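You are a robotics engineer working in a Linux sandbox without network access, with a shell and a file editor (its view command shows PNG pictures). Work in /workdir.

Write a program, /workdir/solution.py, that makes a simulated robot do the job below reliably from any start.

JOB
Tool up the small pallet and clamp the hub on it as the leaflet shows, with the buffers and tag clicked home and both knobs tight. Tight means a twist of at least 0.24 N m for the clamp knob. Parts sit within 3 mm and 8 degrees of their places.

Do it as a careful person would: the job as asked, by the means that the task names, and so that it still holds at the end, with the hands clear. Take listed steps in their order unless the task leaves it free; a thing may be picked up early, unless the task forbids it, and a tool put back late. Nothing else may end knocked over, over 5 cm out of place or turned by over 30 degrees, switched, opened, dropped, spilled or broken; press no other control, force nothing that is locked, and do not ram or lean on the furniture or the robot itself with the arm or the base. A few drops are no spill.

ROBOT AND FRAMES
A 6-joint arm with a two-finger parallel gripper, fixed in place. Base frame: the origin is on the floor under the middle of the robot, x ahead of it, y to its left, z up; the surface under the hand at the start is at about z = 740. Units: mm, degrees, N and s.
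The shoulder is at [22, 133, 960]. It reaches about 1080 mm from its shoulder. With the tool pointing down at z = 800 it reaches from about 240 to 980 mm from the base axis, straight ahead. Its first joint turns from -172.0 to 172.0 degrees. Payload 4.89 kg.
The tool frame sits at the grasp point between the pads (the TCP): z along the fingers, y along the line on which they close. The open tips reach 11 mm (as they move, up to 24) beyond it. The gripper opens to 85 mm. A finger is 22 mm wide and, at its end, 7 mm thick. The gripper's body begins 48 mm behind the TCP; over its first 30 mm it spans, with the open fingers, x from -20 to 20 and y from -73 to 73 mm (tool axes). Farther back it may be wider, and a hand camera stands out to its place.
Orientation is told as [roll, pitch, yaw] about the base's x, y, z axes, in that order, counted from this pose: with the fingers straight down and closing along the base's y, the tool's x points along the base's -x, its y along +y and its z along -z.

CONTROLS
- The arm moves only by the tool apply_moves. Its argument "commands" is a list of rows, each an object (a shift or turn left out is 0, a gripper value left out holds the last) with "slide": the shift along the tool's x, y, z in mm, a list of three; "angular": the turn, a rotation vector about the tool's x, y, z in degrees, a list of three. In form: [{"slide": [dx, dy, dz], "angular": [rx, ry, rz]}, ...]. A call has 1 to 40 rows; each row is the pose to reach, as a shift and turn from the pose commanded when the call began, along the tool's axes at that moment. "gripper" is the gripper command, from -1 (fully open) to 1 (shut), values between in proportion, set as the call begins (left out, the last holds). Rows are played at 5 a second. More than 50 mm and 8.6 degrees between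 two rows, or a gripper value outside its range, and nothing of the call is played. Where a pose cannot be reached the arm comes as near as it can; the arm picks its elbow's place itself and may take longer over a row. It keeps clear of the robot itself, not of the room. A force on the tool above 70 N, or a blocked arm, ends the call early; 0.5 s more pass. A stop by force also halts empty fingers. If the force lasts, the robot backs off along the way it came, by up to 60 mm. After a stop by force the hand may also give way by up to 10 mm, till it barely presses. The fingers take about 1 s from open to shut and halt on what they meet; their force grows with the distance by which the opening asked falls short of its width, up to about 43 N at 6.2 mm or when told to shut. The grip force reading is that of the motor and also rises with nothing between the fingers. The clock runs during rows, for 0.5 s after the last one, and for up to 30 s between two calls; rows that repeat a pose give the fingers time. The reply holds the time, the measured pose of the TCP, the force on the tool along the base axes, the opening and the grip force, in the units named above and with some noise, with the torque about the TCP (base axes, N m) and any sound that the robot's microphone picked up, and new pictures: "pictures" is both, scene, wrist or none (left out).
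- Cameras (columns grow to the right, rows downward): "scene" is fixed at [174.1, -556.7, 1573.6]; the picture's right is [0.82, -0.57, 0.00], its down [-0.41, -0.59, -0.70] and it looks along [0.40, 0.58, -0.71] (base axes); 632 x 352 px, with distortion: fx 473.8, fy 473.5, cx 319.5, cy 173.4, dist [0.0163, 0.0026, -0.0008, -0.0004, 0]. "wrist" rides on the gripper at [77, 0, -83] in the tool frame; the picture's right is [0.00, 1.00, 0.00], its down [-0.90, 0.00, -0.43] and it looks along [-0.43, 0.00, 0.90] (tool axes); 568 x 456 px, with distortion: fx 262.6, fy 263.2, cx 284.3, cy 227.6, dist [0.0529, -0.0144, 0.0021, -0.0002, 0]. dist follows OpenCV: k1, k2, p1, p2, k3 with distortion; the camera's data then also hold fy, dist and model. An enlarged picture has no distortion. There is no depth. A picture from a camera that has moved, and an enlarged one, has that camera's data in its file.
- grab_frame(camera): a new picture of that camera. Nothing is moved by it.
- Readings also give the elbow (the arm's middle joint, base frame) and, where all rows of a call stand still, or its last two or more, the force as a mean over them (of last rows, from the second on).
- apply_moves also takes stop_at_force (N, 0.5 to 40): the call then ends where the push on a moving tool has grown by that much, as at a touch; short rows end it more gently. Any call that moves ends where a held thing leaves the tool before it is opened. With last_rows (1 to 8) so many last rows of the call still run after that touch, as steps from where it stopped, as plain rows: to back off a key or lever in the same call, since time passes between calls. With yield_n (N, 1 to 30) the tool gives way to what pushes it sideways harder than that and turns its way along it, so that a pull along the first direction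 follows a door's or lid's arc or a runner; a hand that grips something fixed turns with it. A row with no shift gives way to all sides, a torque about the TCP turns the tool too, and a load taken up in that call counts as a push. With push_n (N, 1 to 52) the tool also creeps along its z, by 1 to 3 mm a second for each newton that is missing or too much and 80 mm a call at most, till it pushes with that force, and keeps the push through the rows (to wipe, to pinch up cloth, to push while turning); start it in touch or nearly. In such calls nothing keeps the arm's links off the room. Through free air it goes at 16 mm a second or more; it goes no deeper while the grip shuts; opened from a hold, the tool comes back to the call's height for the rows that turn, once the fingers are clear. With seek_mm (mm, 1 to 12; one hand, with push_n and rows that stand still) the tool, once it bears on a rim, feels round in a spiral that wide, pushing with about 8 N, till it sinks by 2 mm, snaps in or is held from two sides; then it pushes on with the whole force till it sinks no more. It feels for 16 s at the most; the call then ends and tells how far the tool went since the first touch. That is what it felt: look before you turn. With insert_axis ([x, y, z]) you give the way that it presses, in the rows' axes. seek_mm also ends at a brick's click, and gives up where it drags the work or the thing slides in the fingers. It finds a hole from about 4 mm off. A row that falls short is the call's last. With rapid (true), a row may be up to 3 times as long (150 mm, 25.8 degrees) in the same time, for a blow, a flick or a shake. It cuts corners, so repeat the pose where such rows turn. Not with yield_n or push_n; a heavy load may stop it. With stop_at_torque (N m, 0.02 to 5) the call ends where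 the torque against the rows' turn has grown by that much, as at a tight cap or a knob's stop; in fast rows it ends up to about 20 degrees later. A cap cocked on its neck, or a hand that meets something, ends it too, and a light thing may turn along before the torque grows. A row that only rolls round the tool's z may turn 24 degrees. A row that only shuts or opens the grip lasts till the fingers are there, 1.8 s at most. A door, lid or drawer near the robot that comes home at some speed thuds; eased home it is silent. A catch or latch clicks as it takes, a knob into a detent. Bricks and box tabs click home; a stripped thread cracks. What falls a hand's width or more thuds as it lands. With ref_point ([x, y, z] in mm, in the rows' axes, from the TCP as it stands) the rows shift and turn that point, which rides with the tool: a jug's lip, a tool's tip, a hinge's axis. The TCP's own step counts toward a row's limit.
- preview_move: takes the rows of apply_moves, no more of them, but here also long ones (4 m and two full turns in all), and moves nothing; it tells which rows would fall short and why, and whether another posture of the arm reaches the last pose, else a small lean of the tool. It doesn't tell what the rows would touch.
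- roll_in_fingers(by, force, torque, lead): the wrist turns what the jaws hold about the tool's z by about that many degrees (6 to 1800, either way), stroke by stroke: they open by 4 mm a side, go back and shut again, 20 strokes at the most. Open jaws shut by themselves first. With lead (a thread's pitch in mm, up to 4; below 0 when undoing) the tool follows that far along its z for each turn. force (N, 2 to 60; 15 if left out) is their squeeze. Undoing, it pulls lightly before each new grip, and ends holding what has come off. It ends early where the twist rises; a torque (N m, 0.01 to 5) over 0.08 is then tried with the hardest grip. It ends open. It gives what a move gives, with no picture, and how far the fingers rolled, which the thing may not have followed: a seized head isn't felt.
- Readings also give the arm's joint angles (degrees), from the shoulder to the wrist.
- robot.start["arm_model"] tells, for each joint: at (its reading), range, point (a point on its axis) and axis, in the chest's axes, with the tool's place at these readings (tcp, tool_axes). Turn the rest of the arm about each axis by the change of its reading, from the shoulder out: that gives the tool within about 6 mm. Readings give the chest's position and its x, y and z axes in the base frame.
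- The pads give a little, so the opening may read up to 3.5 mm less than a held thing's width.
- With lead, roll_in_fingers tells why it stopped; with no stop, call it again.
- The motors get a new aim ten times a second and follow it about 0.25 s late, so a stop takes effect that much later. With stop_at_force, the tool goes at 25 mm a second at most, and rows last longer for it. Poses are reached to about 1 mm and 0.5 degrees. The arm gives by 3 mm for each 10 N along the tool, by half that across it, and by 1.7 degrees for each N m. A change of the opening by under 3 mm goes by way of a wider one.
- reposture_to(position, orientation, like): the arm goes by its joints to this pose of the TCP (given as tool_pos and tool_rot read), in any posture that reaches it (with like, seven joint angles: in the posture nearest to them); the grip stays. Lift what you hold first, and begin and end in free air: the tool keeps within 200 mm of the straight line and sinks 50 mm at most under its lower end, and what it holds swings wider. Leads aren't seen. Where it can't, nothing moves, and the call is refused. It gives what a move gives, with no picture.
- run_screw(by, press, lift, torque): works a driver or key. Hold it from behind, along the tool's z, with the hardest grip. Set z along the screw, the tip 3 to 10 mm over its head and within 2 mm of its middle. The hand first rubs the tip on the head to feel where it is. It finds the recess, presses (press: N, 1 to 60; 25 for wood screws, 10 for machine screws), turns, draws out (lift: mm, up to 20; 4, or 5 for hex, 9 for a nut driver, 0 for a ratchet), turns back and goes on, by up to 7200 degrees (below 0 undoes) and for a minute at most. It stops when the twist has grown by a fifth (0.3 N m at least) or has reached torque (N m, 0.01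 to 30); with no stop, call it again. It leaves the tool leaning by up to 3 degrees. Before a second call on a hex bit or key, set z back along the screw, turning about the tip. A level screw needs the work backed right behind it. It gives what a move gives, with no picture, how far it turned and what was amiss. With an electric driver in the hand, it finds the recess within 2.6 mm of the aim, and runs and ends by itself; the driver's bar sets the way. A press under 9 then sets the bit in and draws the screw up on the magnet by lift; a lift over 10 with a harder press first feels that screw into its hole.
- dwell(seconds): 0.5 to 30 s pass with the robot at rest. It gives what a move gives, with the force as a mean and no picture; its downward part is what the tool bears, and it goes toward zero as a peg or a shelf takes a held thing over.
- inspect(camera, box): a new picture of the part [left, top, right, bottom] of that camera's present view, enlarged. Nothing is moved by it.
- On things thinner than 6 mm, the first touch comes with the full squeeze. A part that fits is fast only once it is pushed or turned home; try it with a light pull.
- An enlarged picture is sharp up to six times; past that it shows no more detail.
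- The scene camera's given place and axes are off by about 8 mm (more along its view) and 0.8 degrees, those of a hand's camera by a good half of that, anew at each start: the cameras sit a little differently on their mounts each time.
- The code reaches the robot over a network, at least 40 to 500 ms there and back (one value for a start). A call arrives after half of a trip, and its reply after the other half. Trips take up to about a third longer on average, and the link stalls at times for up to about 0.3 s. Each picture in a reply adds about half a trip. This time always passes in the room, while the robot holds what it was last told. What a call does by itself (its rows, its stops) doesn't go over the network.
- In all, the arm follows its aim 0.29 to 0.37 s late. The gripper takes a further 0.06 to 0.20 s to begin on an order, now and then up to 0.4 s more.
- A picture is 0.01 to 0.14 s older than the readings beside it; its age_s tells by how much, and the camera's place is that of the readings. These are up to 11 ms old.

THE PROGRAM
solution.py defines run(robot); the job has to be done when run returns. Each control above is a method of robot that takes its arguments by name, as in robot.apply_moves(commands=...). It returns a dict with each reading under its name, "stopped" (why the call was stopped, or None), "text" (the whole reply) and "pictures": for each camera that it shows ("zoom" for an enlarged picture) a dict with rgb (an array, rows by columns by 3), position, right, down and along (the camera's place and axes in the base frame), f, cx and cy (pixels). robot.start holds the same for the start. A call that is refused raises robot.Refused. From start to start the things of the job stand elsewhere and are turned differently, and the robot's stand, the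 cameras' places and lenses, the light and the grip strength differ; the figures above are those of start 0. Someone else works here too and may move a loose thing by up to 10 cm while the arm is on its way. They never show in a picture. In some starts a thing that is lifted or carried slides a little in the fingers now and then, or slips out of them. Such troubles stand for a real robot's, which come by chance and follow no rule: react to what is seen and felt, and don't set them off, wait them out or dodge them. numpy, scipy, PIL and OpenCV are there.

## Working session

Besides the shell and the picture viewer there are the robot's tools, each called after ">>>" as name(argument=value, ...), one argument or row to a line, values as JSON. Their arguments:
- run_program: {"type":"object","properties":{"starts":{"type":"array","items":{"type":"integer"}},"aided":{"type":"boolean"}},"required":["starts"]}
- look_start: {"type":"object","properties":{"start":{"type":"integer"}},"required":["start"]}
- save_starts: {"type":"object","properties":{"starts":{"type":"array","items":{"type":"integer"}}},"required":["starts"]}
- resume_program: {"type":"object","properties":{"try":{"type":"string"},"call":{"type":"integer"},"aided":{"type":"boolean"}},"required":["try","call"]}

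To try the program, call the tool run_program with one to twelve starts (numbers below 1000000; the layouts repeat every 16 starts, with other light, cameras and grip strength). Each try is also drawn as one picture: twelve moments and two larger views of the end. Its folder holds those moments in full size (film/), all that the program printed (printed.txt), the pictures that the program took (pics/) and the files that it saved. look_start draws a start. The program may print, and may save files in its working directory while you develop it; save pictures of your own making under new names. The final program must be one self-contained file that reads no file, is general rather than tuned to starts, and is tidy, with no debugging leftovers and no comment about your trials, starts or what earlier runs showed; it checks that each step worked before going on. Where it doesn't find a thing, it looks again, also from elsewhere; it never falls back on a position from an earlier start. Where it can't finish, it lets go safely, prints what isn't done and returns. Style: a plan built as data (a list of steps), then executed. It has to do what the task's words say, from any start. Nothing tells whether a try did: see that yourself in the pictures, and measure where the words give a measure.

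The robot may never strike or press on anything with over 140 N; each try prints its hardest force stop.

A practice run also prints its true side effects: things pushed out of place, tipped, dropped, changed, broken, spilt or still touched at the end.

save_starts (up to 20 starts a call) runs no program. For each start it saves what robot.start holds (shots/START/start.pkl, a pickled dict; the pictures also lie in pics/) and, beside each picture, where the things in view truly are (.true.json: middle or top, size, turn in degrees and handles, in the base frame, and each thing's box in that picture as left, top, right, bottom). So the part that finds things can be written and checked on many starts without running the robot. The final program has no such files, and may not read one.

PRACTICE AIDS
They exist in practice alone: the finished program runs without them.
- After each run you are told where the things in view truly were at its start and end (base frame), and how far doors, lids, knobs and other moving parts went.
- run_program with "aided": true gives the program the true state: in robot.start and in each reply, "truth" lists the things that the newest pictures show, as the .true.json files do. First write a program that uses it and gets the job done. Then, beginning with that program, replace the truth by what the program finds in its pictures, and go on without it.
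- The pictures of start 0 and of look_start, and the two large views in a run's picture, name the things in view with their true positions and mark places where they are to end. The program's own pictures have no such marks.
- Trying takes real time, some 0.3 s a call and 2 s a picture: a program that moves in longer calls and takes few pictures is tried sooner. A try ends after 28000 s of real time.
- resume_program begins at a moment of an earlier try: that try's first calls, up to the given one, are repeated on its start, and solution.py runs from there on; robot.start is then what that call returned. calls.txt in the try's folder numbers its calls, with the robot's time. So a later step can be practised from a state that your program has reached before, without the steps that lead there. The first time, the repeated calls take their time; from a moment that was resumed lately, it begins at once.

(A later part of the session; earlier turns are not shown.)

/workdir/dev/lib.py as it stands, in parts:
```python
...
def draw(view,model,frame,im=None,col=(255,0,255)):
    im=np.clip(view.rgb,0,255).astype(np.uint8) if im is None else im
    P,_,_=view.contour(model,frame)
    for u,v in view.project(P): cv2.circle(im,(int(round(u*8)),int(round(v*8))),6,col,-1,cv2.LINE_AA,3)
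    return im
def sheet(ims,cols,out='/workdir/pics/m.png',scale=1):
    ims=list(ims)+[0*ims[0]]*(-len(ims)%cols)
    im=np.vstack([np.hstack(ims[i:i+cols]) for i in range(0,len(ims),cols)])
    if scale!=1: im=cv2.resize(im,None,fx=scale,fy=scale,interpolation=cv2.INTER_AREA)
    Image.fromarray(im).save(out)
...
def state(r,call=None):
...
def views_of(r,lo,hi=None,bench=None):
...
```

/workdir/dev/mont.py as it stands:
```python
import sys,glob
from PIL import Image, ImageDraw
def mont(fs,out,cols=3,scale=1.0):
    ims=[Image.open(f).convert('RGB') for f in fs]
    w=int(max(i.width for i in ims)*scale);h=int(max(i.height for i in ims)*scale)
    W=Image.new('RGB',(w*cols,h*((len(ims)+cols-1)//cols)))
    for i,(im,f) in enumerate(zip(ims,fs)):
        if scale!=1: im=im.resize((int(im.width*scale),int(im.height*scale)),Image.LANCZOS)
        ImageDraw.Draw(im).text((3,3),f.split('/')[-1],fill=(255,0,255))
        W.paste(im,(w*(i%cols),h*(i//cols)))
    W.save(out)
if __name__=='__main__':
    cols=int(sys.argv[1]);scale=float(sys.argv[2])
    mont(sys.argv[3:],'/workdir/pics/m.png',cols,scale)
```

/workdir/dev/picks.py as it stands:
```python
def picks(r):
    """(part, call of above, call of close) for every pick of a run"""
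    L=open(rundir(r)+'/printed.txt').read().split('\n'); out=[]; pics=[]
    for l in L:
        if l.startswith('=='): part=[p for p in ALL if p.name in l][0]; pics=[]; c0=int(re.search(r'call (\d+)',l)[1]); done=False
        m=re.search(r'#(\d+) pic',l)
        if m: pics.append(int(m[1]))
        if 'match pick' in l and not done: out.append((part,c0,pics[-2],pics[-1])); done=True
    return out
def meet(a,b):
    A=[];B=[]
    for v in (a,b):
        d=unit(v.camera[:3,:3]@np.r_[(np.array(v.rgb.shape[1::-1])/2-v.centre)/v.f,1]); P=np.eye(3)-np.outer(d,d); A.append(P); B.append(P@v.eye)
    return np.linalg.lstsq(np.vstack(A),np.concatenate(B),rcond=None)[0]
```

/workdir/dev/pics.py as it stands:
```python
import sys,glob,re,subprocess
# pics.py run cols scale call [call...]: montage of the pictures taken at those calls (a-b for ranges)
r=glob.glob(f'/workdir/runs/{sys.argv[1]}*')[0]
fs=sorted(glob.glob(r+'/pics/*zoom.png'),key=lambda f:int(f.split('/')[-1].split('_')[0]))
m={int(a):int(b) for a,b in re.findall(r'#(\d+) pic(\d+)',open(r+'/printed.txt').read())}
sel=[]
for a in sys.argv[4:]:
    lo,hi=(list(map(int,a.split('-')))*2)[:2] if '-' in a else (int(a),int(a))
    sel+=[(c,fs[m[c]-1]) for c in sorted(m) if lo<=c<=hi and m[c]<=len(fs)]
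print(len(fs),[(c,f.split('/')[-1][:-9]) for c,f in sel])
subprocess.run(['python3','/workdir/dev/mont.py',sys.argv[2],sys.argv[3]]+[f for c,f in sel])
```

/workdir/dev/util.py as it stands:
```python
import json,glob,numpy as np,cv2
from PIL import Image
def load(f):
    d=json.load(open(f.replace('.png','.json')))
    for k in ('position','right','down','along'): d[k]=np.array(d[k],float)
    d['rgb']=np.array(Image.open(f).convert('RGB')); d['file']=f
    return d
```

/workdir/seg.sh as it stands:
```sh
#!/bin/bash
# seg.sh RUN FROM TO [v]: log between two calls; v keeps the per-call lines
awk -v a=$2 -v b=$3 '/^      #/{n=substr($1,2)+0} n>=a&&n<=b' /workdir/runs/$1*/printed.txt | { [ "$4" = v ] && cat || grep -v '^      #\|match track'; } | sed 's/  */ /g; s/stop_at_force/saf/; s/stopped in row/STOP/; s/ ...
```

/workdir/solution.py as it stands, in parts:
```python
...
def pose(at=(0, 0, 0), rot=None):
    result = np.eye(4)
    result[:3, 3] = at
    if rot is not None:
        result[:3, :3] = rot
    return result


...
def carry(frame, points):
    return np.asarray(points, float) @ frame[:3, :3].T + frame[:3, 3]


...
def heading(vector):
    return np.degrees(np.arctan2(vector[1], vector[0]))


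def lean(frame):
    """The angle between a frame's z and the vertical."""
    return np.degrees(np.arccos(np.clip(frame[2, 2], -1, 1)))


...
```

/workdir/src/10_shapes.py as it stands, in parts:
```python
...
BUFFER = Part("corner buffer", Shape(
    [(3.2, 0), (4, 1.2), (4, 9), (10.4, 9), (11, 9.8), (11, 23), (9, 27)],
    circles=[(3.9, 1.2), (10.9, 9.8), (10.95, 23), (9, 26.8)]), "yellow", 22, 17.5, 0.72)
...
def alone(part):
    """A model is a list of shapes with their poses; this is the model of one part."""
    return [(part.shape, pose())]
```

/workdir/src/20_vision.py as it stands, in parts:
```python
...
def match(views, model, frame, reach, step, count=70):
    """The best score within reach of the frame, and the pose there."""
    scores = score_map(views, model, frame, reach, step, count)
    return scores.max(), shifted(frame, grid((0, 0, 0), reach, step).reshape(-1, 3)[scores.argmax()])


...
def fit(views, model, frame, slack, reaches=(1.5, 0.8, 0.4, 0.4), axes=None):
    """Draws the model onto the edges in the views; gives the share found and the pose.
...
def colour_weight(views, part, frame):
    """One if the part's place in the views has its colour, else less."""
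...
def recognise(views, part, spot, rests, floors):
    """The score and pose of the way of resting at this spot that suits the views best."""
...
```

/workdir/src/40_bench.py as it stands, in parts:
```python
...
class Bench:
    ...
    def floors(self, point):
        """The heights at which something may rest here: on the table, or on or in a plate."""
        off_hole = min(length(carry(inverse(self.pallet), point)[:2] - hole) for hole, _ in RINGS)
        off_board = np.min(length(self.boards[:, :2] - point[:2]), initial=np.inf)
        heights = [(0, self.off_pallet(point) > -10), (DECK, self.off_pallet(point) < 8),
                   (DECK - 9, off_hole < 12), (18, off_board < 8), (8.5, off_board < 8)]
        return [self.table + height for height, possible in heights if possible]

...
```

```bash
cd /workdir && W=170 ./seg.sh 016_start5 85 260 | head -220
```

```text
 inhand 0.53 [-0.2 -0.13 36.86] ax[-0.3 -0.3] yaw-160.2 exp [ 0.05 0.09 36.73] ax[-0. -0.3] yaw-160.2
 pallet [710.7 299.2 740. ] lean0.0 yaw-90.1
 pallet [710.6 299.2 740.3] lean0.0 yaw-90.1
 inhand 0.57 [-0.26 -0.12 37.16] ax[-0.7 -0.3] yaw-160.2 exp [-0.2 -0.13 36.86] ax[-0.3 -0.3] yaw-160.2
 lower left -0.74 xy [-0.46 0.18] ['snap']
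 pallet [710.5 299.3 740.1] lean0.0 yaw-90.1
 examine [-0.5 -0.5 -1. ] 0.68
== corner buffer (106, 68) call 99 t239.0 cpu91
 grasp [340. 0.] r 456
 grasp [340. 0.] r 458
 match pick 0.67 [-0.5 0. 0. ]
Setback: the fingers did not close on the corner buffer.
== corner buffer (106, 68) call 109 t263.0 cpu92
 grasp [340. 0.] r 458
 stock strap clamp 1.13 [500. 166. 746.]; heel post 0.97 [506. 80. 762.]; corner buffer 0.78 [477. 31. 754.]
Setback: the corner buffer was not where it had been seen.
== corner buffer (106, 68) call 122 t281.7 cpu100
 grasp [330. 0.] r 679
 grasp [330. 0.] r 680
 match pick 0.66 [-0.5 0. 0. ]
 inhand 0.54 [ 0.65 -0.18 36.78] ax[-0.3 -0. ] yaw150.0 exp [ 0.28 -0. 36.68] ax[-0. 0.] yaw150.0
 pallet [710.4 299.5 740.2] lean0.0 yaw-89.9
 pallet [710.5 299.6 740.2] lean0.0 yaw-89.9
 inhand 0.55 [ 0.52 -0.18 37.12] ax[-0.5 -0. ] yaw150.0 exp [ 0.65 -0.18 36.78] ax[-0.3 -0. ] yaw150.0
 lower left -0.56 xy [0.1 0.06] ['snap']
 pallet [710.5 299.5 740. ] lean0.0 yaw-90.1
 examine [ 0. -0.5 -1. ] 0.71
== corner buffer (-106, 68) call 145 t339.4 cpu102
 grasp [350. 0.] r 418
 grasp [350. 0.] r 420
 match pick 0.38 [0. 0. 0.]
 stock strap clamp 1.13 [500. 166. 746.]; heel post 0.96 [505. 79. 762.]; corner buffer 0.96 [635. 189. 770.]
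Setback: the corner buffer was not where it had been seen.
== corner buffer (-106, 68) call 161 t366.5 cpu110
 grasp [30. 0.] r 605
 grasp [10. 0.] r 613
 match pick 0.55 [-0.5 0.5 0. ]
 inhand 0.36 [ 3.09 -0.24 36.46] ax[0.3 0.4] yaw-170.3 exp [ 1.04 -0.12 36.44] ax[-0.2 0.4] yaw-170.3
 pallet [712.3 298.3 740.2] lean0.0 yaw-89.1
 pallet [710.2 299.6 740.5] lean0.0 yaw-90.2
 inhand 0.32 [ 2.97 -0.46 36.48] ax[1.2 0.4] yaw-170.3 exp [ 3.09 -0.24 36.46] ax[0.3 0.4] yaw-170.3
 lower left 18.52 xy [0.22 0.63] []
 lower left 18.72 xy [2.86 2.02] []
 lower left 18.82 xy [2.42 4.17] []
 lower left 18.82 xy [3.47 4.84] []
 lower left 18.82 xy [5.71 5.08] []
Setback: the corner buffer did not go into its place.
== corner buffer (-106, 68) call 193 t437.9 cpu112
 pallet [712.3 298.4 740.7] lean0.0 yaw-89.2
 pallet [710.4 299.6 740.4] lean0.0 yaw-90.2
 inhand 0.3 [ 2.99 -0.51 36.78] ax[1. 0.4] yaw-170.3 exp [ 3.09 -0.24 36.46] ax[0.3 0.4] yaw-170.3
Setback: the corner buffer did not get down to its place.
== corner buffer (-106, 68) call 200 t451.0 cpu112
 pallet [712.1 298.4 740.5] lean0.0 yaw-89.1
 pallet [710.3 299.5 740.3] lean0.0 yaw-90.1
 inhand 0.29 [ 2.56 -0.51 37.32] ax[1.3 0.4] yaw-170.3 exp [ 2.99 -0.51 36.78] ax[1. 0.4] yaw-170.3
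 lower left 9.07 xy [-1.39 -0.35] ['snap']
 lower left 14.67 xy [0.65 0.34] ['snap', 'pop', 'snap']
Setback: the corner buffer did not go into its place.
== corner buffer (-106, 68) call 212 t471.6 cpu113
 pallet [711.2 299.8 740.3] lean0.0 yaw-90.5
 examine [ 0. -0.5 -1. ] 0.72
 reseat
 inhand 0.6 [-1.77 -0.21 36.08] ax[-0.2 0.2] yaw-59.9 exp [-0.72 -0.06 35.96] ax[0.1 0.2] yaw-59.9
 lower left -1.0 xy [-0.67 0.3 ] []
 lower left -1.0 xy [-0.67 0.3 ] []
 lower left -0.9 xy [0.38 0.79] ['pop', 'snap']
== corner buffer (-106, 68) call 229 t507.2 cpu113
 pallet [711.2 299.8 740.3] lean0.0 yaw-90.5
 examine [ 0. -0.5 -1. ] 0.72
== data tag (-56, -66) call 232 t511.5 cpu113
 grasp [0. 0.] r 717
 grasp [0. 0.] r 718
 match pick 0.84 [0. 0. 0.]
 inhand 0.75 [-0.48 -0.19 34.37] ax[0.1 0.2] yaw-180.0 exp [-0.28 -0.06 34.4 ] ax[0. 0.2] yaw180.0
 pallet [711.1 299.3 740.1] lean0.0 yaw-90.5
 pallet [711.2 299.6 740.4] lean0.0 yaw-90.4
 inhand 0.76 [ 0.26 -0.22 33.7 ] ax[-0.6 0.2] yaw-180.0 exp [-0.48 -0.19 34.37] ax[0.1 0.2] yaw-180.0
 lower left -0.45 xy [-0.08 0.64] ['snap']
 pallet [711.1 299.4 740.2] lean0.0 yaw-90.3
 examine [-0.5 0.5 -1. ] 0.85
== index pin (0, -35) call 255 t556.7 cpu115
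 grasp [80. 0.] r 521
 grasp [80. 0.] r 522
```

```bash
cd /workdir && W=220 ./seg.sh 016_start5 99 172 v | grep -v 'match track' | head -120; python3 dev/pics.py 016_start5 5 0.6 99-121 145-171
```

```text
 #99 pic46
 pallet [710.5 299.3 740.1] lean0.0 yaw-90.1
 examine [-0.5 -0.5 -1. ] 0.68
== corner buffer (106, 68) call 99 t239.0 cpu91
 grasp [340. 0.] r 456
 #100 t241.4 apply 1 {'gripper': -1.0} [647.2, 212.6, 866.0] [-0.4, 0.1, -100.2] F [0.3, 0.2, -0.6] Mz 0.01 o 84.9 
 #101 t245.8 apply 16 {} [572.5, -53.1, 863.6] [0.1, -0.3, -19.5] F [0.8, -0.6, 0.1] Mz -0.02 o 84.9 
 #102 pic47
 grasp [340. 0.] r 458
 #103 t249.0 apply 1 {'gripper': 0.2} [572.7, -53.4, 863.6] [0.1, -0.3, -19.5] F [0.2, 0.3, -0.7] Mz 0.02 o 34.0 
 #104 t251.6 apply 7 {} [517.3, -32.1, 826.6] [0.1, -0.3, -20.0] F [0.1, 0.3, -0.1] Mz 0.05 o 34.0 
 #105 pic48
 match pick 0.67 [-0.5 0. 0. ]
 #106 t256.4 apply 11 {'saf': 8} [516.6, -32.3, 777.0] [0.1, -0.3, -20.0] F [0.3, 0.4, 0.1] Mz -0.02 o 34.0 
 #107 t258.1 apply 1 {'gripper': 1.0} [516.6, -32.3, 777.1] [0.1, -0.3, -20.0] F [0.4, 0.1, 0.7] Mz -0.02 o 0.2 
 #108 t260.0 apply 1 {'gripper': 0.2} [516.6, -32.3, 777.1] [0.1, -0.3, -20.0] F [-0.7, -0.4, 0.3] Mz 0.01 o 33.9 
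 #109 t263.0 apply 8 {} [516.8, -32.3, 821.5] [0.1, -0.3, -20.0] F [0.6, 0.1, -0.3] Mz 0.02 o 33.9 
Setback: the fingers did not close on the corner buffer.
== corner buffer (106, 68) call 109 t263.0 cpu92
 grasp [340. 0.] r 458
 #110 t265.2 apply 1 {'gripper': -1.0} [516.9, -32.4, 821.5] [0.1, -0.3, -20.0] F [-0.7, -0.1, 0.0] Mz -0.03 o 85.3 
 #111 t267.8 apply 7 {} [572.6, -52.2, 863.4] [0.2, -0.3, -20.0] F [0.9, 0.4, -0.4] Mz -0.01 o 85.3 
 #112 pic49
 #113 t269.8 apply 1 {'gripper': -1.0} [572.6, -52.2, 863.4] [0.2, -0.3, -20.0] F [-0.3, -0.5, 0.1] Mz -0.01 o 85.3 
 #114 t273.1 apply 11 {} [452.6, 52.1, 1030.2] [0.1, 0.2, -4.2] F [0.0, 0.4, 0.2] Mz 0.01 o 85.3 
 #115 pic50
 #116 pic51
 #117 t277.4 apply 9 {} [441.6, -106.5, 1030.0] [0.0, -0.1, -4.1] F [-0.2, 0.2, 0.4] Mz -0.01 o 85.3 
 #118 pic52
 #119 pic53
 #120 t281.7 apply 9 {} [566.7, -34.6, 1030.9] [-0.1, -0.1, -4.1] F [0.6, 0.7, 0.2] Mz 0.0 o 85.3 
 #121 pic54
 #122 pic55
 stock strap clamp 1.13 [500. 166. 746.]; heel post 0.97 [506. 80. 762.]; corner buffer 0.78 [477. 31. 754.]
Setback: the corner buffer was not where it had been seen.
== corner buffer (106, 68) call 122 t281.7 cpu100
 grasp [330. 0.] r 679
 #123 t293.1 apply 1 {'gripper': -1.0} [566.6, -34.6, 1030.9] [-0.1, -0.1, -4.1] F [-0.4, 0.3, 0.6] Mz 0.0 o 85.3 
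 #124 t297.2 apply 14 {} [771.2, -192.3, 863.9] [0.0, 0.2, -30.0] F [0.4, -0.1, 1.2] Mz 0.0 o 85.3 
 #125 pic56
 grasp [330. 0.] r 680
 #126 t300.1 apply 1 {'gripper': 0.2} [771.2, -192.4, 863.9] [0.0, 0.2, -30.0] F [0.2, 0.7, -0.2] Mz 0.0 o 33.8 
 #127 t302.7 apply 7 {} [719.9, -161.8, 827.5] [0.0, 0.0, -30.0] F [0.2, 0.1, 0.0] Mz 0.03 o 33.8 
 #128 pic57
 match pick 0.66 [-0.5 0. 0. ]
 #129 t307.4 apply 11 {'saf': 8} [721.4, -161.3, 777.4] [0.0, 0.0, -30.0] F [-0.4, -0.9, 0.5] Mz -0.01 o 33.8 
 #130 t309.3 apply 1 {'gripper': 1.0} [721.3, -161.3, 777.5] [0.0, 0.0, -30.0] F [0.1, -0.4, 0.7] Mz 0.0 o 21.6 
 #131 pic58
 inhand 0.54 [ 0.65 -0.18 36.78] ax[-0.3 -0. ] yaw150.0 exp [ 0.28 -0. 36.68] ax[-0. 0.] yaw150.0
 #132 t312.4 apply 4 {'saf': 15} [721.1, -161.2, 792.1] [0.0, 0.0, -30.0] F [0.4, 0.2, 1.0] Mz 0.02 o 21.6 
 #133 t316.6 apply 15 {} [844.0, 169.4, 881.4] [0.2, 0.0, -20.2] F [-0.3, 0.6, -0.8] Mz 0.01 o 21.6 
 #134 pic59
 pallet [710.4 299.5 740.2] lean0.0 yaw-89.9
 #135 t320.7 apply 7 {} [779.2, 192.6, 822.2] [0.2, 0.0, -20.2] F [-0.3, 0.4, -0.4] Mz -0.01 o 21.6 
 #136 pic60
 pallet [710.5 299.6 740.2] lean0.0 yaw-89.9
 #137 pic61
 inhand 0.55 [ 0.52 -0.18 37.12] ax[-0.5 -0. ] yaw150.0 exp [ 0.65 -0.18 36.78] ax[-0.3 -0. ] yaw150.0
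 #138 t325.5 apply 6 {'saf': 6} [778.6, 193.1, 799.8] [0.2, 0.0, -19.7] F [0.2, -0.5, 0.8] Mz 0.02 o 21.6 
 #139 t326.9 apply 1 {'saf': 6} [778.7, 193.0, 796.0] [0.2, 0.0, -19.7] F [0.0, 0.0, -0.6] Mz -0.02 o 21.6 
 #140 t330.9 apply 14 {'saf': 6} [779.0, 193.5, 783.3] [0.0, 0.0, -19.8] F [0.8, 0.5, 0.6] Mz -0.02 o 21.6 STOP 14
 lower left -0.56 xy [0.1 0.06] ['snap']
 #141 t332.4 apply 1 {'gripper': 0.29} [779.0, 193.5, 783.3] [0.0, 0.0, -19.8] F [0.0, -0.1, -0.1] Mz 0.03 o 30.1 
 #142 t335.1 apply 8 {} [778.7, 193.1, 829.1] [0.0, 0.0, -19.8] F [0.2, -0.2, -0.5] Mz 0.0 o 30.1 
 #143 t337.3 apply 5 {} [759.7, 200.4, 865.6] [0.0, 0.0, -19.8] F [0.6, -0.4, 0.5] Mz 0.0 o 30.1 
 #144 t339.4 apply 1 {'gripper': -1.0} [759.8, 200.3, 865.4] [0.0, 0.0, -19.8] F [0.4, -0.1, 0.8] Mz -0.01 o 85.3 
 #145 pic62
 pallet [710.5 299.5 740. ] lean0.0 yaw-90.1
 examine [ 0. -0.5 -1. ] 0.71
== corner buffer (-106, 68) call 145 t339.4 cpu102
 grasp [350. 0.] r 418
 #146 t341.7 apply 1 {'gripper': -1.0} [759.8, 200.3, 865.4] [0.0, 0.0, -19.8] F [0.0, 0.1, -0.2] Mz 0.0 o 85.3 
 #147 t345.4 apply 13 {} [535.6, 21.2, 864.7] [0.1, -0.3, -10.0] F [0.3, -0.3, -0.5] Mz 0.03 o 85.3 
 #148 pic63
 grasp [350. 0.] r 420
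 #149 t348.6 apply 1 {'gripper': 0.2} [535.6, 21.3, 864.6] [0.1, -0.3, -10.0] F [0.4, 0.1, 0.7] Mz 0.01 o 34.4 
 #150 t351.1 apply 7 {} [479.4, 32.7, 826.6] [0.1, -0.3, -10.0] F [-0.3, -0.6, -0.5] Mz -0.02 o 34.4 
 #151 pic64
 match pick 0.38 [0. 0. 0.]
 #152 t354.6 apply 1 {'gripper': -1.0} [479.3, 32.9, 826.5] [0.2, 0.0, -10.0] F [-0.2, 0.3, 0.9] Mz -0.01 o 85.1 
 #153 t358.0 apply 11 {} [403.1, 106.4, 1030.1] [0.0, 0.2, 4.2] F [-0.3, -0.6, 0.5] Mz 0.01 o 85.1 
 #154 pic65
 #155 pic66
 #156 t362.3 apply 9 {} [415.8, -52.9, 1030.0] [0.0, 0.2, 4.2] F [-0.3, -0.3, 0.7] Mz -0.03 o 85.1 
 #157 pic67
 #158 pic68
 #159 t366.5 apply 9 {} [529.2, 36.9, 1029.7] [0.0, 0.3, 4.2] F [0.1, -0.3, -0.4] Mz -0.01 o 85.1 
 #160 pic69
 #161 pic70
 stock strap clamp 1.13 [500. 166. 746.]; heel post 0.96 [505. 79. 762.]; corner buffer 0.96 [635. 189. 770.]
Setback: the corner buffer was not where it had been seen.
== corner buffer (-106, 68) call 161 t366.5 cpu110
 grasp [30. 0.] r 605
 #162 t376.9 apply 1 {'gripper': -1.0} [529.1, 36.8, 1029.7] [0.0, 0.2, 4.2] F [-0.4, 0.5, -0.8] Mz 0.0 o 85.1 
 #163 t380.7 apply 13 {} [687.3, 218.8, 880.0] [0.1, 0.1, 29.8] F [0.7, -0.4, -0.2] Mz 0.03 o 85.1 
 #164 pic71
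 grasp [10. 0.] r 613
 #165 t383.6 apply 1 {'gripper': 0.2} [687.2, 218.7, 880.0] [0.1, 0.1, 29.8] F [0.5, -0.7, -0.8] Mz 0.04 o 34.3 
 #166 t386.3 apply 8 {} [640.8, 193.2, 843.4] [0.3, -0.1, 10.2] F [-0.5, -0.1, -0.1] Mz 0.04 o 34.3 
 #167 pic72
 match pick 0.55 [-0.5 0.5 0. ]
 #168 t392.1 apply 12 {'saf': 8} [640.4, 192.8, 792.1] [0.3, 0.0, 10.2] F [0.6, -0.1, -0.1] Mz -0.02 o 34.3 
 #169 t394.0 apply 1 {'gripper': 1.0} [640.7, 193.6, 792.5] [0.4, -0.2, 9.7] F [0.5, 2.7, 1.0] Mz -0.01 o 21.1 
 #170 pic73
 inhand 0.36 [ 3.09 -0.24 36.46] ax[0.3 0.4] yaw-170.3 exp [ 1.04 -0.12 36.44] ax[-0.2 0.4] yaw-170.3
 #171 t396.9 apply 5 {'saf': 15} [640.1, 193.2, 807.4] [0.2, -0.1, 9.7] F [-0.9, 0.3, 0.5] Mz 0.03 o 20.7 {'heard': 'pop'}
 #172 t401.4 apply 16 {} [840.1, 439.1, 881.5] [0.4, -0.4, 29.3] F [-0.1, 0.1, 0.0] Mz 0.02 o 20.7 
137 [(99, '122'), (102, '126'), (105, '129'), (112, '137'), (115, '140'), (116, '141'), (118, '144'), (119, '145'), (121, '147'), (145, '174'), (148, '178'), (151, '181'), (154, '184'), (155, '185'), (157, '187'), (158, '188'), (160, '191'), (161, '192'), (164, '195'), (167, '199'), (170, '202')]
```

View /workdir/pics/m.png

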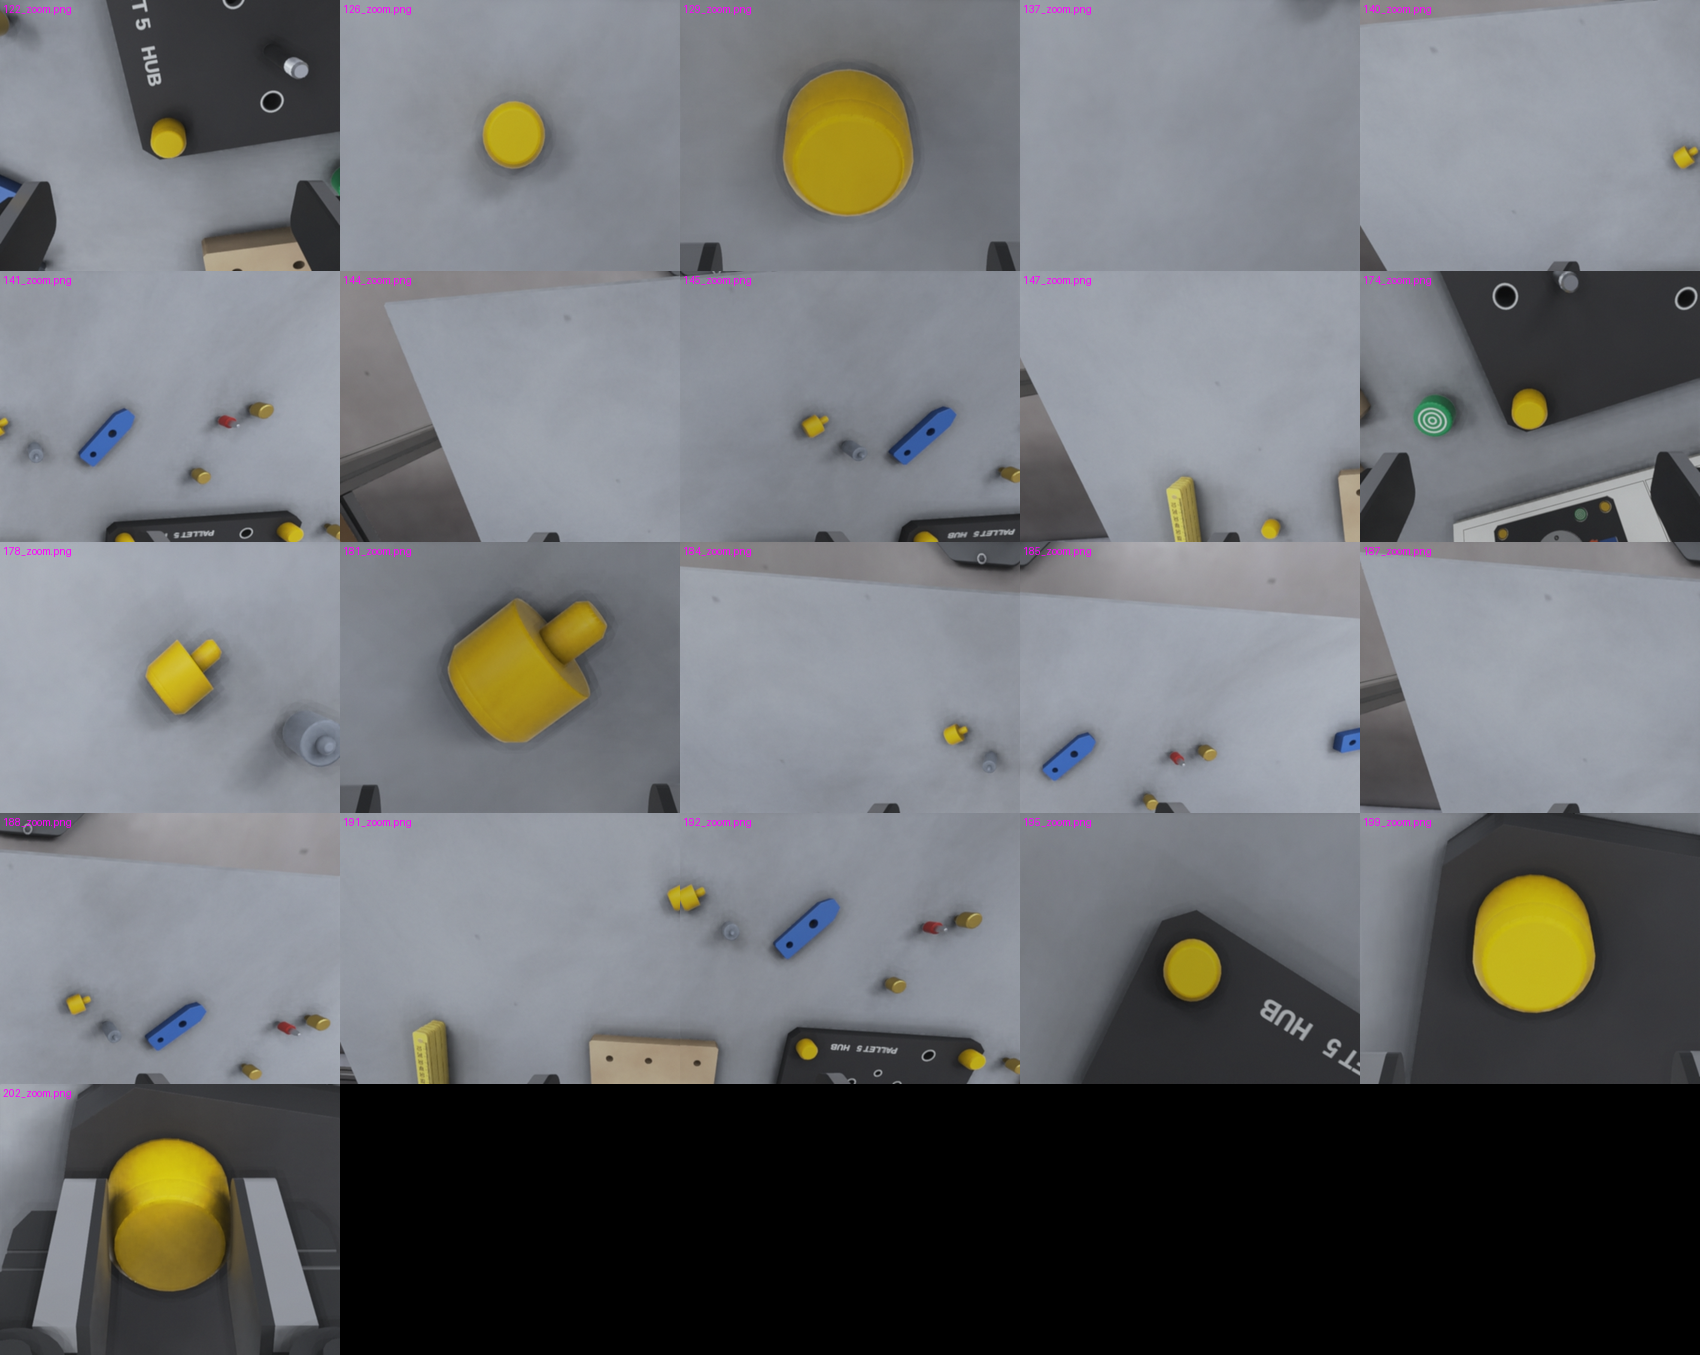

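```bash
cd /workdir && cat > /tmp/t.py <<'E'
exec(open('/workdir/dev/lib.py').read())
f=state('016_start5',145); b=f.bench
V=views_of('016_start5',148,151,b)
print([ (round(lean(r)),r[2,3]) for r in BUFFER.rests])
sg=[s for s in b.loose if s.part is BUFFER][0]; print(sg.middle,b.floors(sg.middle))
ims=[]
for r in BUFFER.rests:
    s,fr=recognise(V,BUFFER,sg.middle,[r],b.floors(sg.middle)); print(round(lean(r)),s,carry(fr,BUFFER.shape.middle),heading(fr[:3,2]),colour_weight(V,BUFFER,fr))
    sh,fr2=fit(V,alone(BUFFER),fr,(3,3,.8,0,0,3),axes=pose(sg.middle)); print('  ',sh,carry(fr2,BUFFER.shape.middle),[match([v],alone(BUFFER),fr2,.5,.5,200)[0] for v in V])
    ims+=[draw(v,alone(BUFFER),fr2) for v in V]
sheet(ims,4,scale=.7)
E
python3 /tmp/t.py
```

```text
[(0, np.float64(0.0)), (180, np.float64(27.0)), (90, np.float64(11.0)), (51, np.float64(2.498780190217696))]
[476.84  31.18 753.83] [np.float64(740.3304616845077)]
0 0.43751422042226135 [476.04  32.78 753.83] 0.0 1.0
   0.38287432258470977 [476.14  32.87 753.22] [np.float64(0.32391510801737633), np.float64(0.3791320481464316)]
180 0.3660741934353778 [479.64  31.18 753.83] 90.0 1.0
   0.32732878002595 [480.06  31.82 753.25] [np.float64(0.34425592006286987), np.float64(0.35162848407231667)]
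90 0.46199547925288487 [476.84  38.38 751.33] -59.99999999999999 1.0
   0.7503567574080612 [476.96  38.17 751.76] [np.float64(0.4649461223335469), np.float64(0.5105935114741654)]
51 0.4124630845687965 [484.84  35.18 751.26] -156.00000000000003 1.0
   0.3077055696656735 [484.71  35.02 751.1 ] [np.float64(0.389802683267764), np.float64(0.3253713664445696)]
```

View /workdir/pics/m.png

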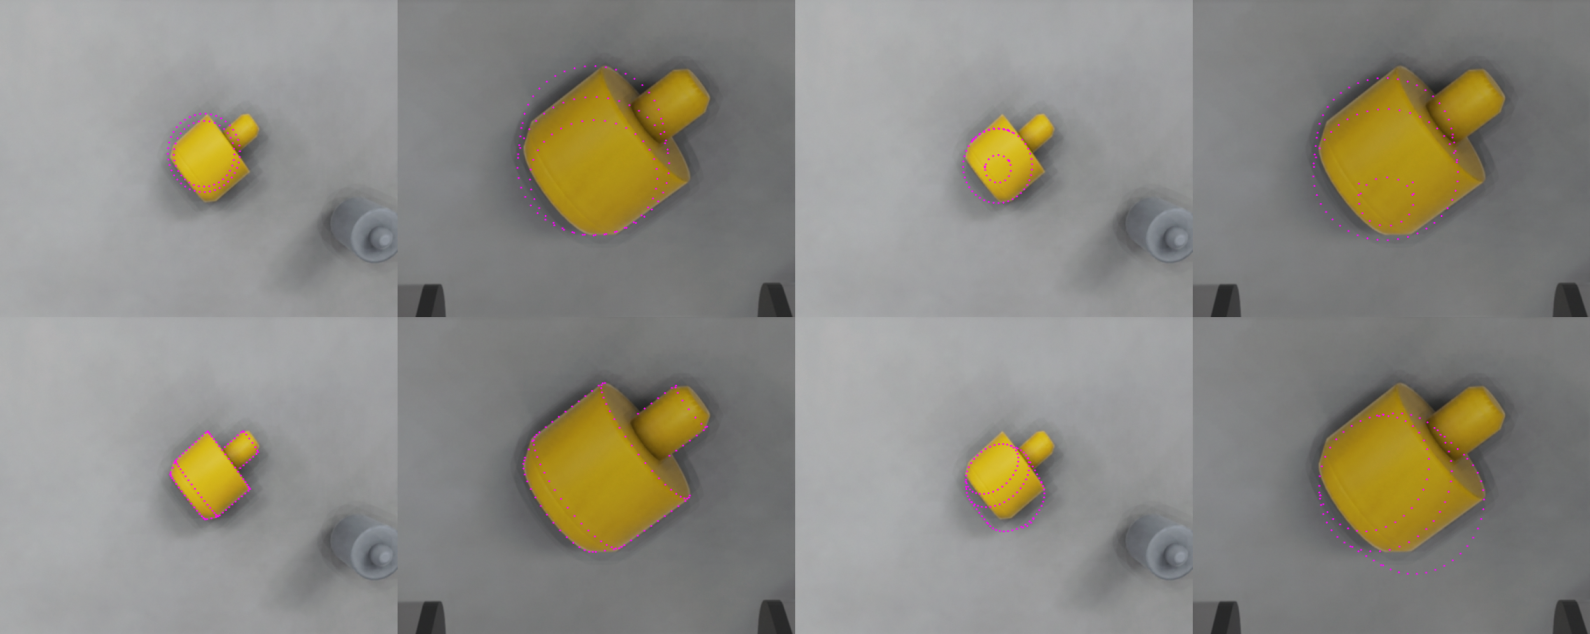

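```bash
cd /workdir && cat dev/t_rest.py | head -50; W=200 ./seg.sh 016_start3 125 290 | head -90; python3 dev/pics.py 016_start3 6 0.5 128-262
```

```text
exec(open('/workdir/dev/lib.py').read()); exec(open('/workdir/dev/picks.py').read())
rows=[]
for r in sys.argv[1:]:
    for part,c0,ca,cc in picks(r):
        b=state(r,c0).bench; V=views_of(r,ca,bench=b)+views_of(r,cc,bench=b); spot=meet(*V); res=[]
        for rest in [pose()]+part.shape.lies:
            period = part.period if abs(rest[2, 2]) > 0.99 else 360
            base = shifted(rest, -carry(rest, part.shape.middle) * [1, 1, 0])
            fr=max((match(V, alone(part), pose((*spot[:2], b.table), turn(z=yaw)) @ base, 10, 2.0, 80) for yaw in np.arange(0, max(period, 1), 10 if period == 30 else 15)),key=lambda e:e[0])[1]
            fr=match_turned(V, part, fr, (-6, -3, 0, 3, 6), 2.4, 0.8)[1]
            s,fr=match(V,alone(part),fr,0.8,0.4,200)
            n=sum(len(v.contour(alone(part),fr)[0]) for v in V)
            res.append(f'{lean(rest):.0f}:{s:.2f}/{n}')
        rows.append(f'{part.name[-6:]} {r[-2:]} {cc} '+' '.join(res))
print('\n'.join(sorted(rows)))
 inhand 0.54 [ 1.89 -0.43 35.02] ax[-8.2 0. ] yaw-149.7 exp [ 1.93 -0.03 34.92] ax[-8. 0.1] yaw-149.8
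 pallet [578.7 497.8 741.1] lean0.0 yaw-45.2
 pallet [578.4 497.4 740.5] lean0.0 yaw-45.1
 inhand 0.54 [ 1.56 -0.43 35.4 ] ax[-8.1 0. ] yaw-149.7 exp [ 1.89 -0.43 35.02] ax[-8.2 0. ] yaw-149.7
 lower left -0.18 xy [-0.57 0.62] ['snap']
 pallet [578.7 497.4 740.6] lean0.0 yaw-45.1
 examine [ 0.4 -0.4 -1. ] 0.66
== corner buffer (-106, 68) call 139 t292.1 cpu111
 grasp [0. 0.] r 896
 grasp [0. 0.] r 897
 match pick 0.48 [-0.5 0. 0. ]
 inhand 0.25 [ 1.58 0.13 37.08] ax[ 0.1 -0.2] yaw-179.8 exp [ 0.55 0.06 37.03] ax[-0.1 -0.2] yaw-179.8
 pallet [578.4 497.2 740.7] lean0.0 yaw-45.1
 pallet [578.2 497.2 740.5] lean0.0 yaw-45.1
 inhand 0.2 [ 2.51 0.31 37.33] ax[ 0.5 -0.2] yaw-179.8 exp [ 1.58 0.13 37.08] ax[ 0.1 -0.2] yaw-179.8
 lower left 8.82 xy [0.59 0.38] []
 lower left 8.92 xy [ 0.17 -0.24] []
 lower left 9.02 xy [0.4 0.87] []
 lower left 9.02 xy [0.2 0.4] []
 lower left 8.92 xy [ 0.27 -0.91] []
Setback: the corner buffer did not go into its place.
== corner buffer (-106, 68) call 171 t348.1 cpu112
 pallet [578.6 497.2 741.2] lean0.0 yaw-45.0
 pallet [578.2 497. 740.8] lean0.0 yaw-45.1
 inhand 0.25 [-0.39 -0.33 38.62] ax[ 1.1 -0.2] yaw-179.8 exp [ 2.51 0.31 37.33] ax[ 0.5 -0.2] yaw-179.8
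 lower left 7.43 xy [-0.16 0.11] []
 lower left 7.63 xy [ 0.64 -0.2 ] []
 lower left 7.63 xy [-0.15 0.5 ] []
 lower left 7.53 xy [-0.05 -0.59] []
 lower left 7.33 xy [0.04 0.51] []
Setback: the corner buffer did not go into its place.
== corner buffer (-106, 68) call 193 t383.3 cpu113
 pallet [578.5 497.6 741.4] lean0.0 yaw-45.0
 pallet [578.1 497.2 740.5] lean0.0 yaw-45.1
 inhand 0.26 [-1.41 -0.22 39.2 ] ax[ 4.1 -0.2] yaw-179.8 exp [-0.39 -0.33 38.62] ax[ 1.1 -0.2] yaw-179.8
 lower left 8.08 xy [-0.41 0.67] []
 lower left 7.88 xy [0.28 0.06] []
 lower left 7.88 xy [0.09 0.16] []
 lower left 7.88 xy [-0.2 0.37] []
 lower left 7.78 xy [0.18 0.47] []
Setback: the corner buffer did not go into its place.
== corner buffer (-106, 68) call 215 t418.1 cpu113
 pallet [578.7 497.4 741.3] lean0.0 yaw-45.0
 pallet [578.3 497. 740.5] lean0.0 yaw-45.1
 inhand 0.28 [-1.23 -0.11 38.82] ax[ 5.2 -0.2] yaw-179.8 exp [-1.41 -0.22 39.2 ] ax[ 4.1 -0.2] yaw-179.8
 lower left 8.1 xy [-0.19 0.11] []
 lower left 8.1 xy [1.11 1.1 ] []
 lower left 8.0 xy [ 0.62 -0.3 ] []
 lower left 8.0 xy [ 0.42 -0.09] []
 lower left 7.9 xy [-0.09 -0.38] []
Setback: the corner buffer did not go into its place.
== corner buffer (-106, 68) call 237 t454.9 cpu114
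 pallet [578.5 497.6 741.2] lean0.0 yaw-45.0
 pallet [578.4 497.4 740.6] lean0.0 yaw-45.1
 inhand 0.27 [-1.46 -0.12 39.18] ax[ 5.3 -0.2] yaw-179.8 exp [-1.41 -0.22 39.2 ] ax[ 4.1 -0.2] yaw-179.8
 lower left 8.05 xy [0.62 0.1 ] []
 lower left 8.15 xy [ 0.01 -0.11] []
 lower left 8.25 xy [ 0.42 -0.01] []
 lower left 8.25 xy [0.42 0.3 ] []
 lower left 8.25 xy [ 0.61 -0.4 ] []
Setback: the corner buffer did not go into its place.
== corner buffer (-106, 68) call 259 t489.3 cpu114
 pallet [578.7 497.5 741.3] lean0.0 yaw-45.1
 pallet [578.4 497.2 740.6] lean0.0 yaw-45.1
Setback: the corner buffer slipped out of the fingers.
== corner buffer (-106, 68) call 263 t494.8 cpu115
 stock heel post 1.14 [757. 412. 763.]; rest pad 1.13 [544. 715. 753.]; rest pad 1.10 [370. 571. 753.]; flanged hub 1.01 [406. 850. 757.]; corner buffer 0.69 [567. 570. 768.] LEAN90
 grasp [174. 23.] r 763
 grasp [174. 23.] r 764
 match pick 0.6 [0.5 0. 0. ]
 inhand 0.6 [-17.64 -0.41 26.05] ax[53. -0.1] yaw89.8 exp [-16.16 0. 25.71] ax[52.8 -0. ] yaw89.9
 set_down [-16.16 0. 25.71] ax[52.8 -0. ] yaw89.9
 inhand 0.59 [-17.78 -0.42 26.72] ax[52.7 -0.1] yaw89.8 exp [-17.64 -0.41 26.05] ax[53. -0.1] yaw89.8
== corner buffer (-106, 68) call 290 t562.6 cpu128
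 grasp [380.08 0. ] r 512
204 [(128, '152'), (130, '155'), (131, '156'), (139, '165'), (142, '168'), (145, '171'), (148, '175'), (151, '178'), (153, '180'), (154, '181'), (173, '202'), (175, '204'), (176, '205'), (195, '226'), (197, '228'), (198, '229'), (217, '249'), (219, '251'), (220, '252'), (239, '273'), (241, '275'), (242, '276'), (261, '296')]
```

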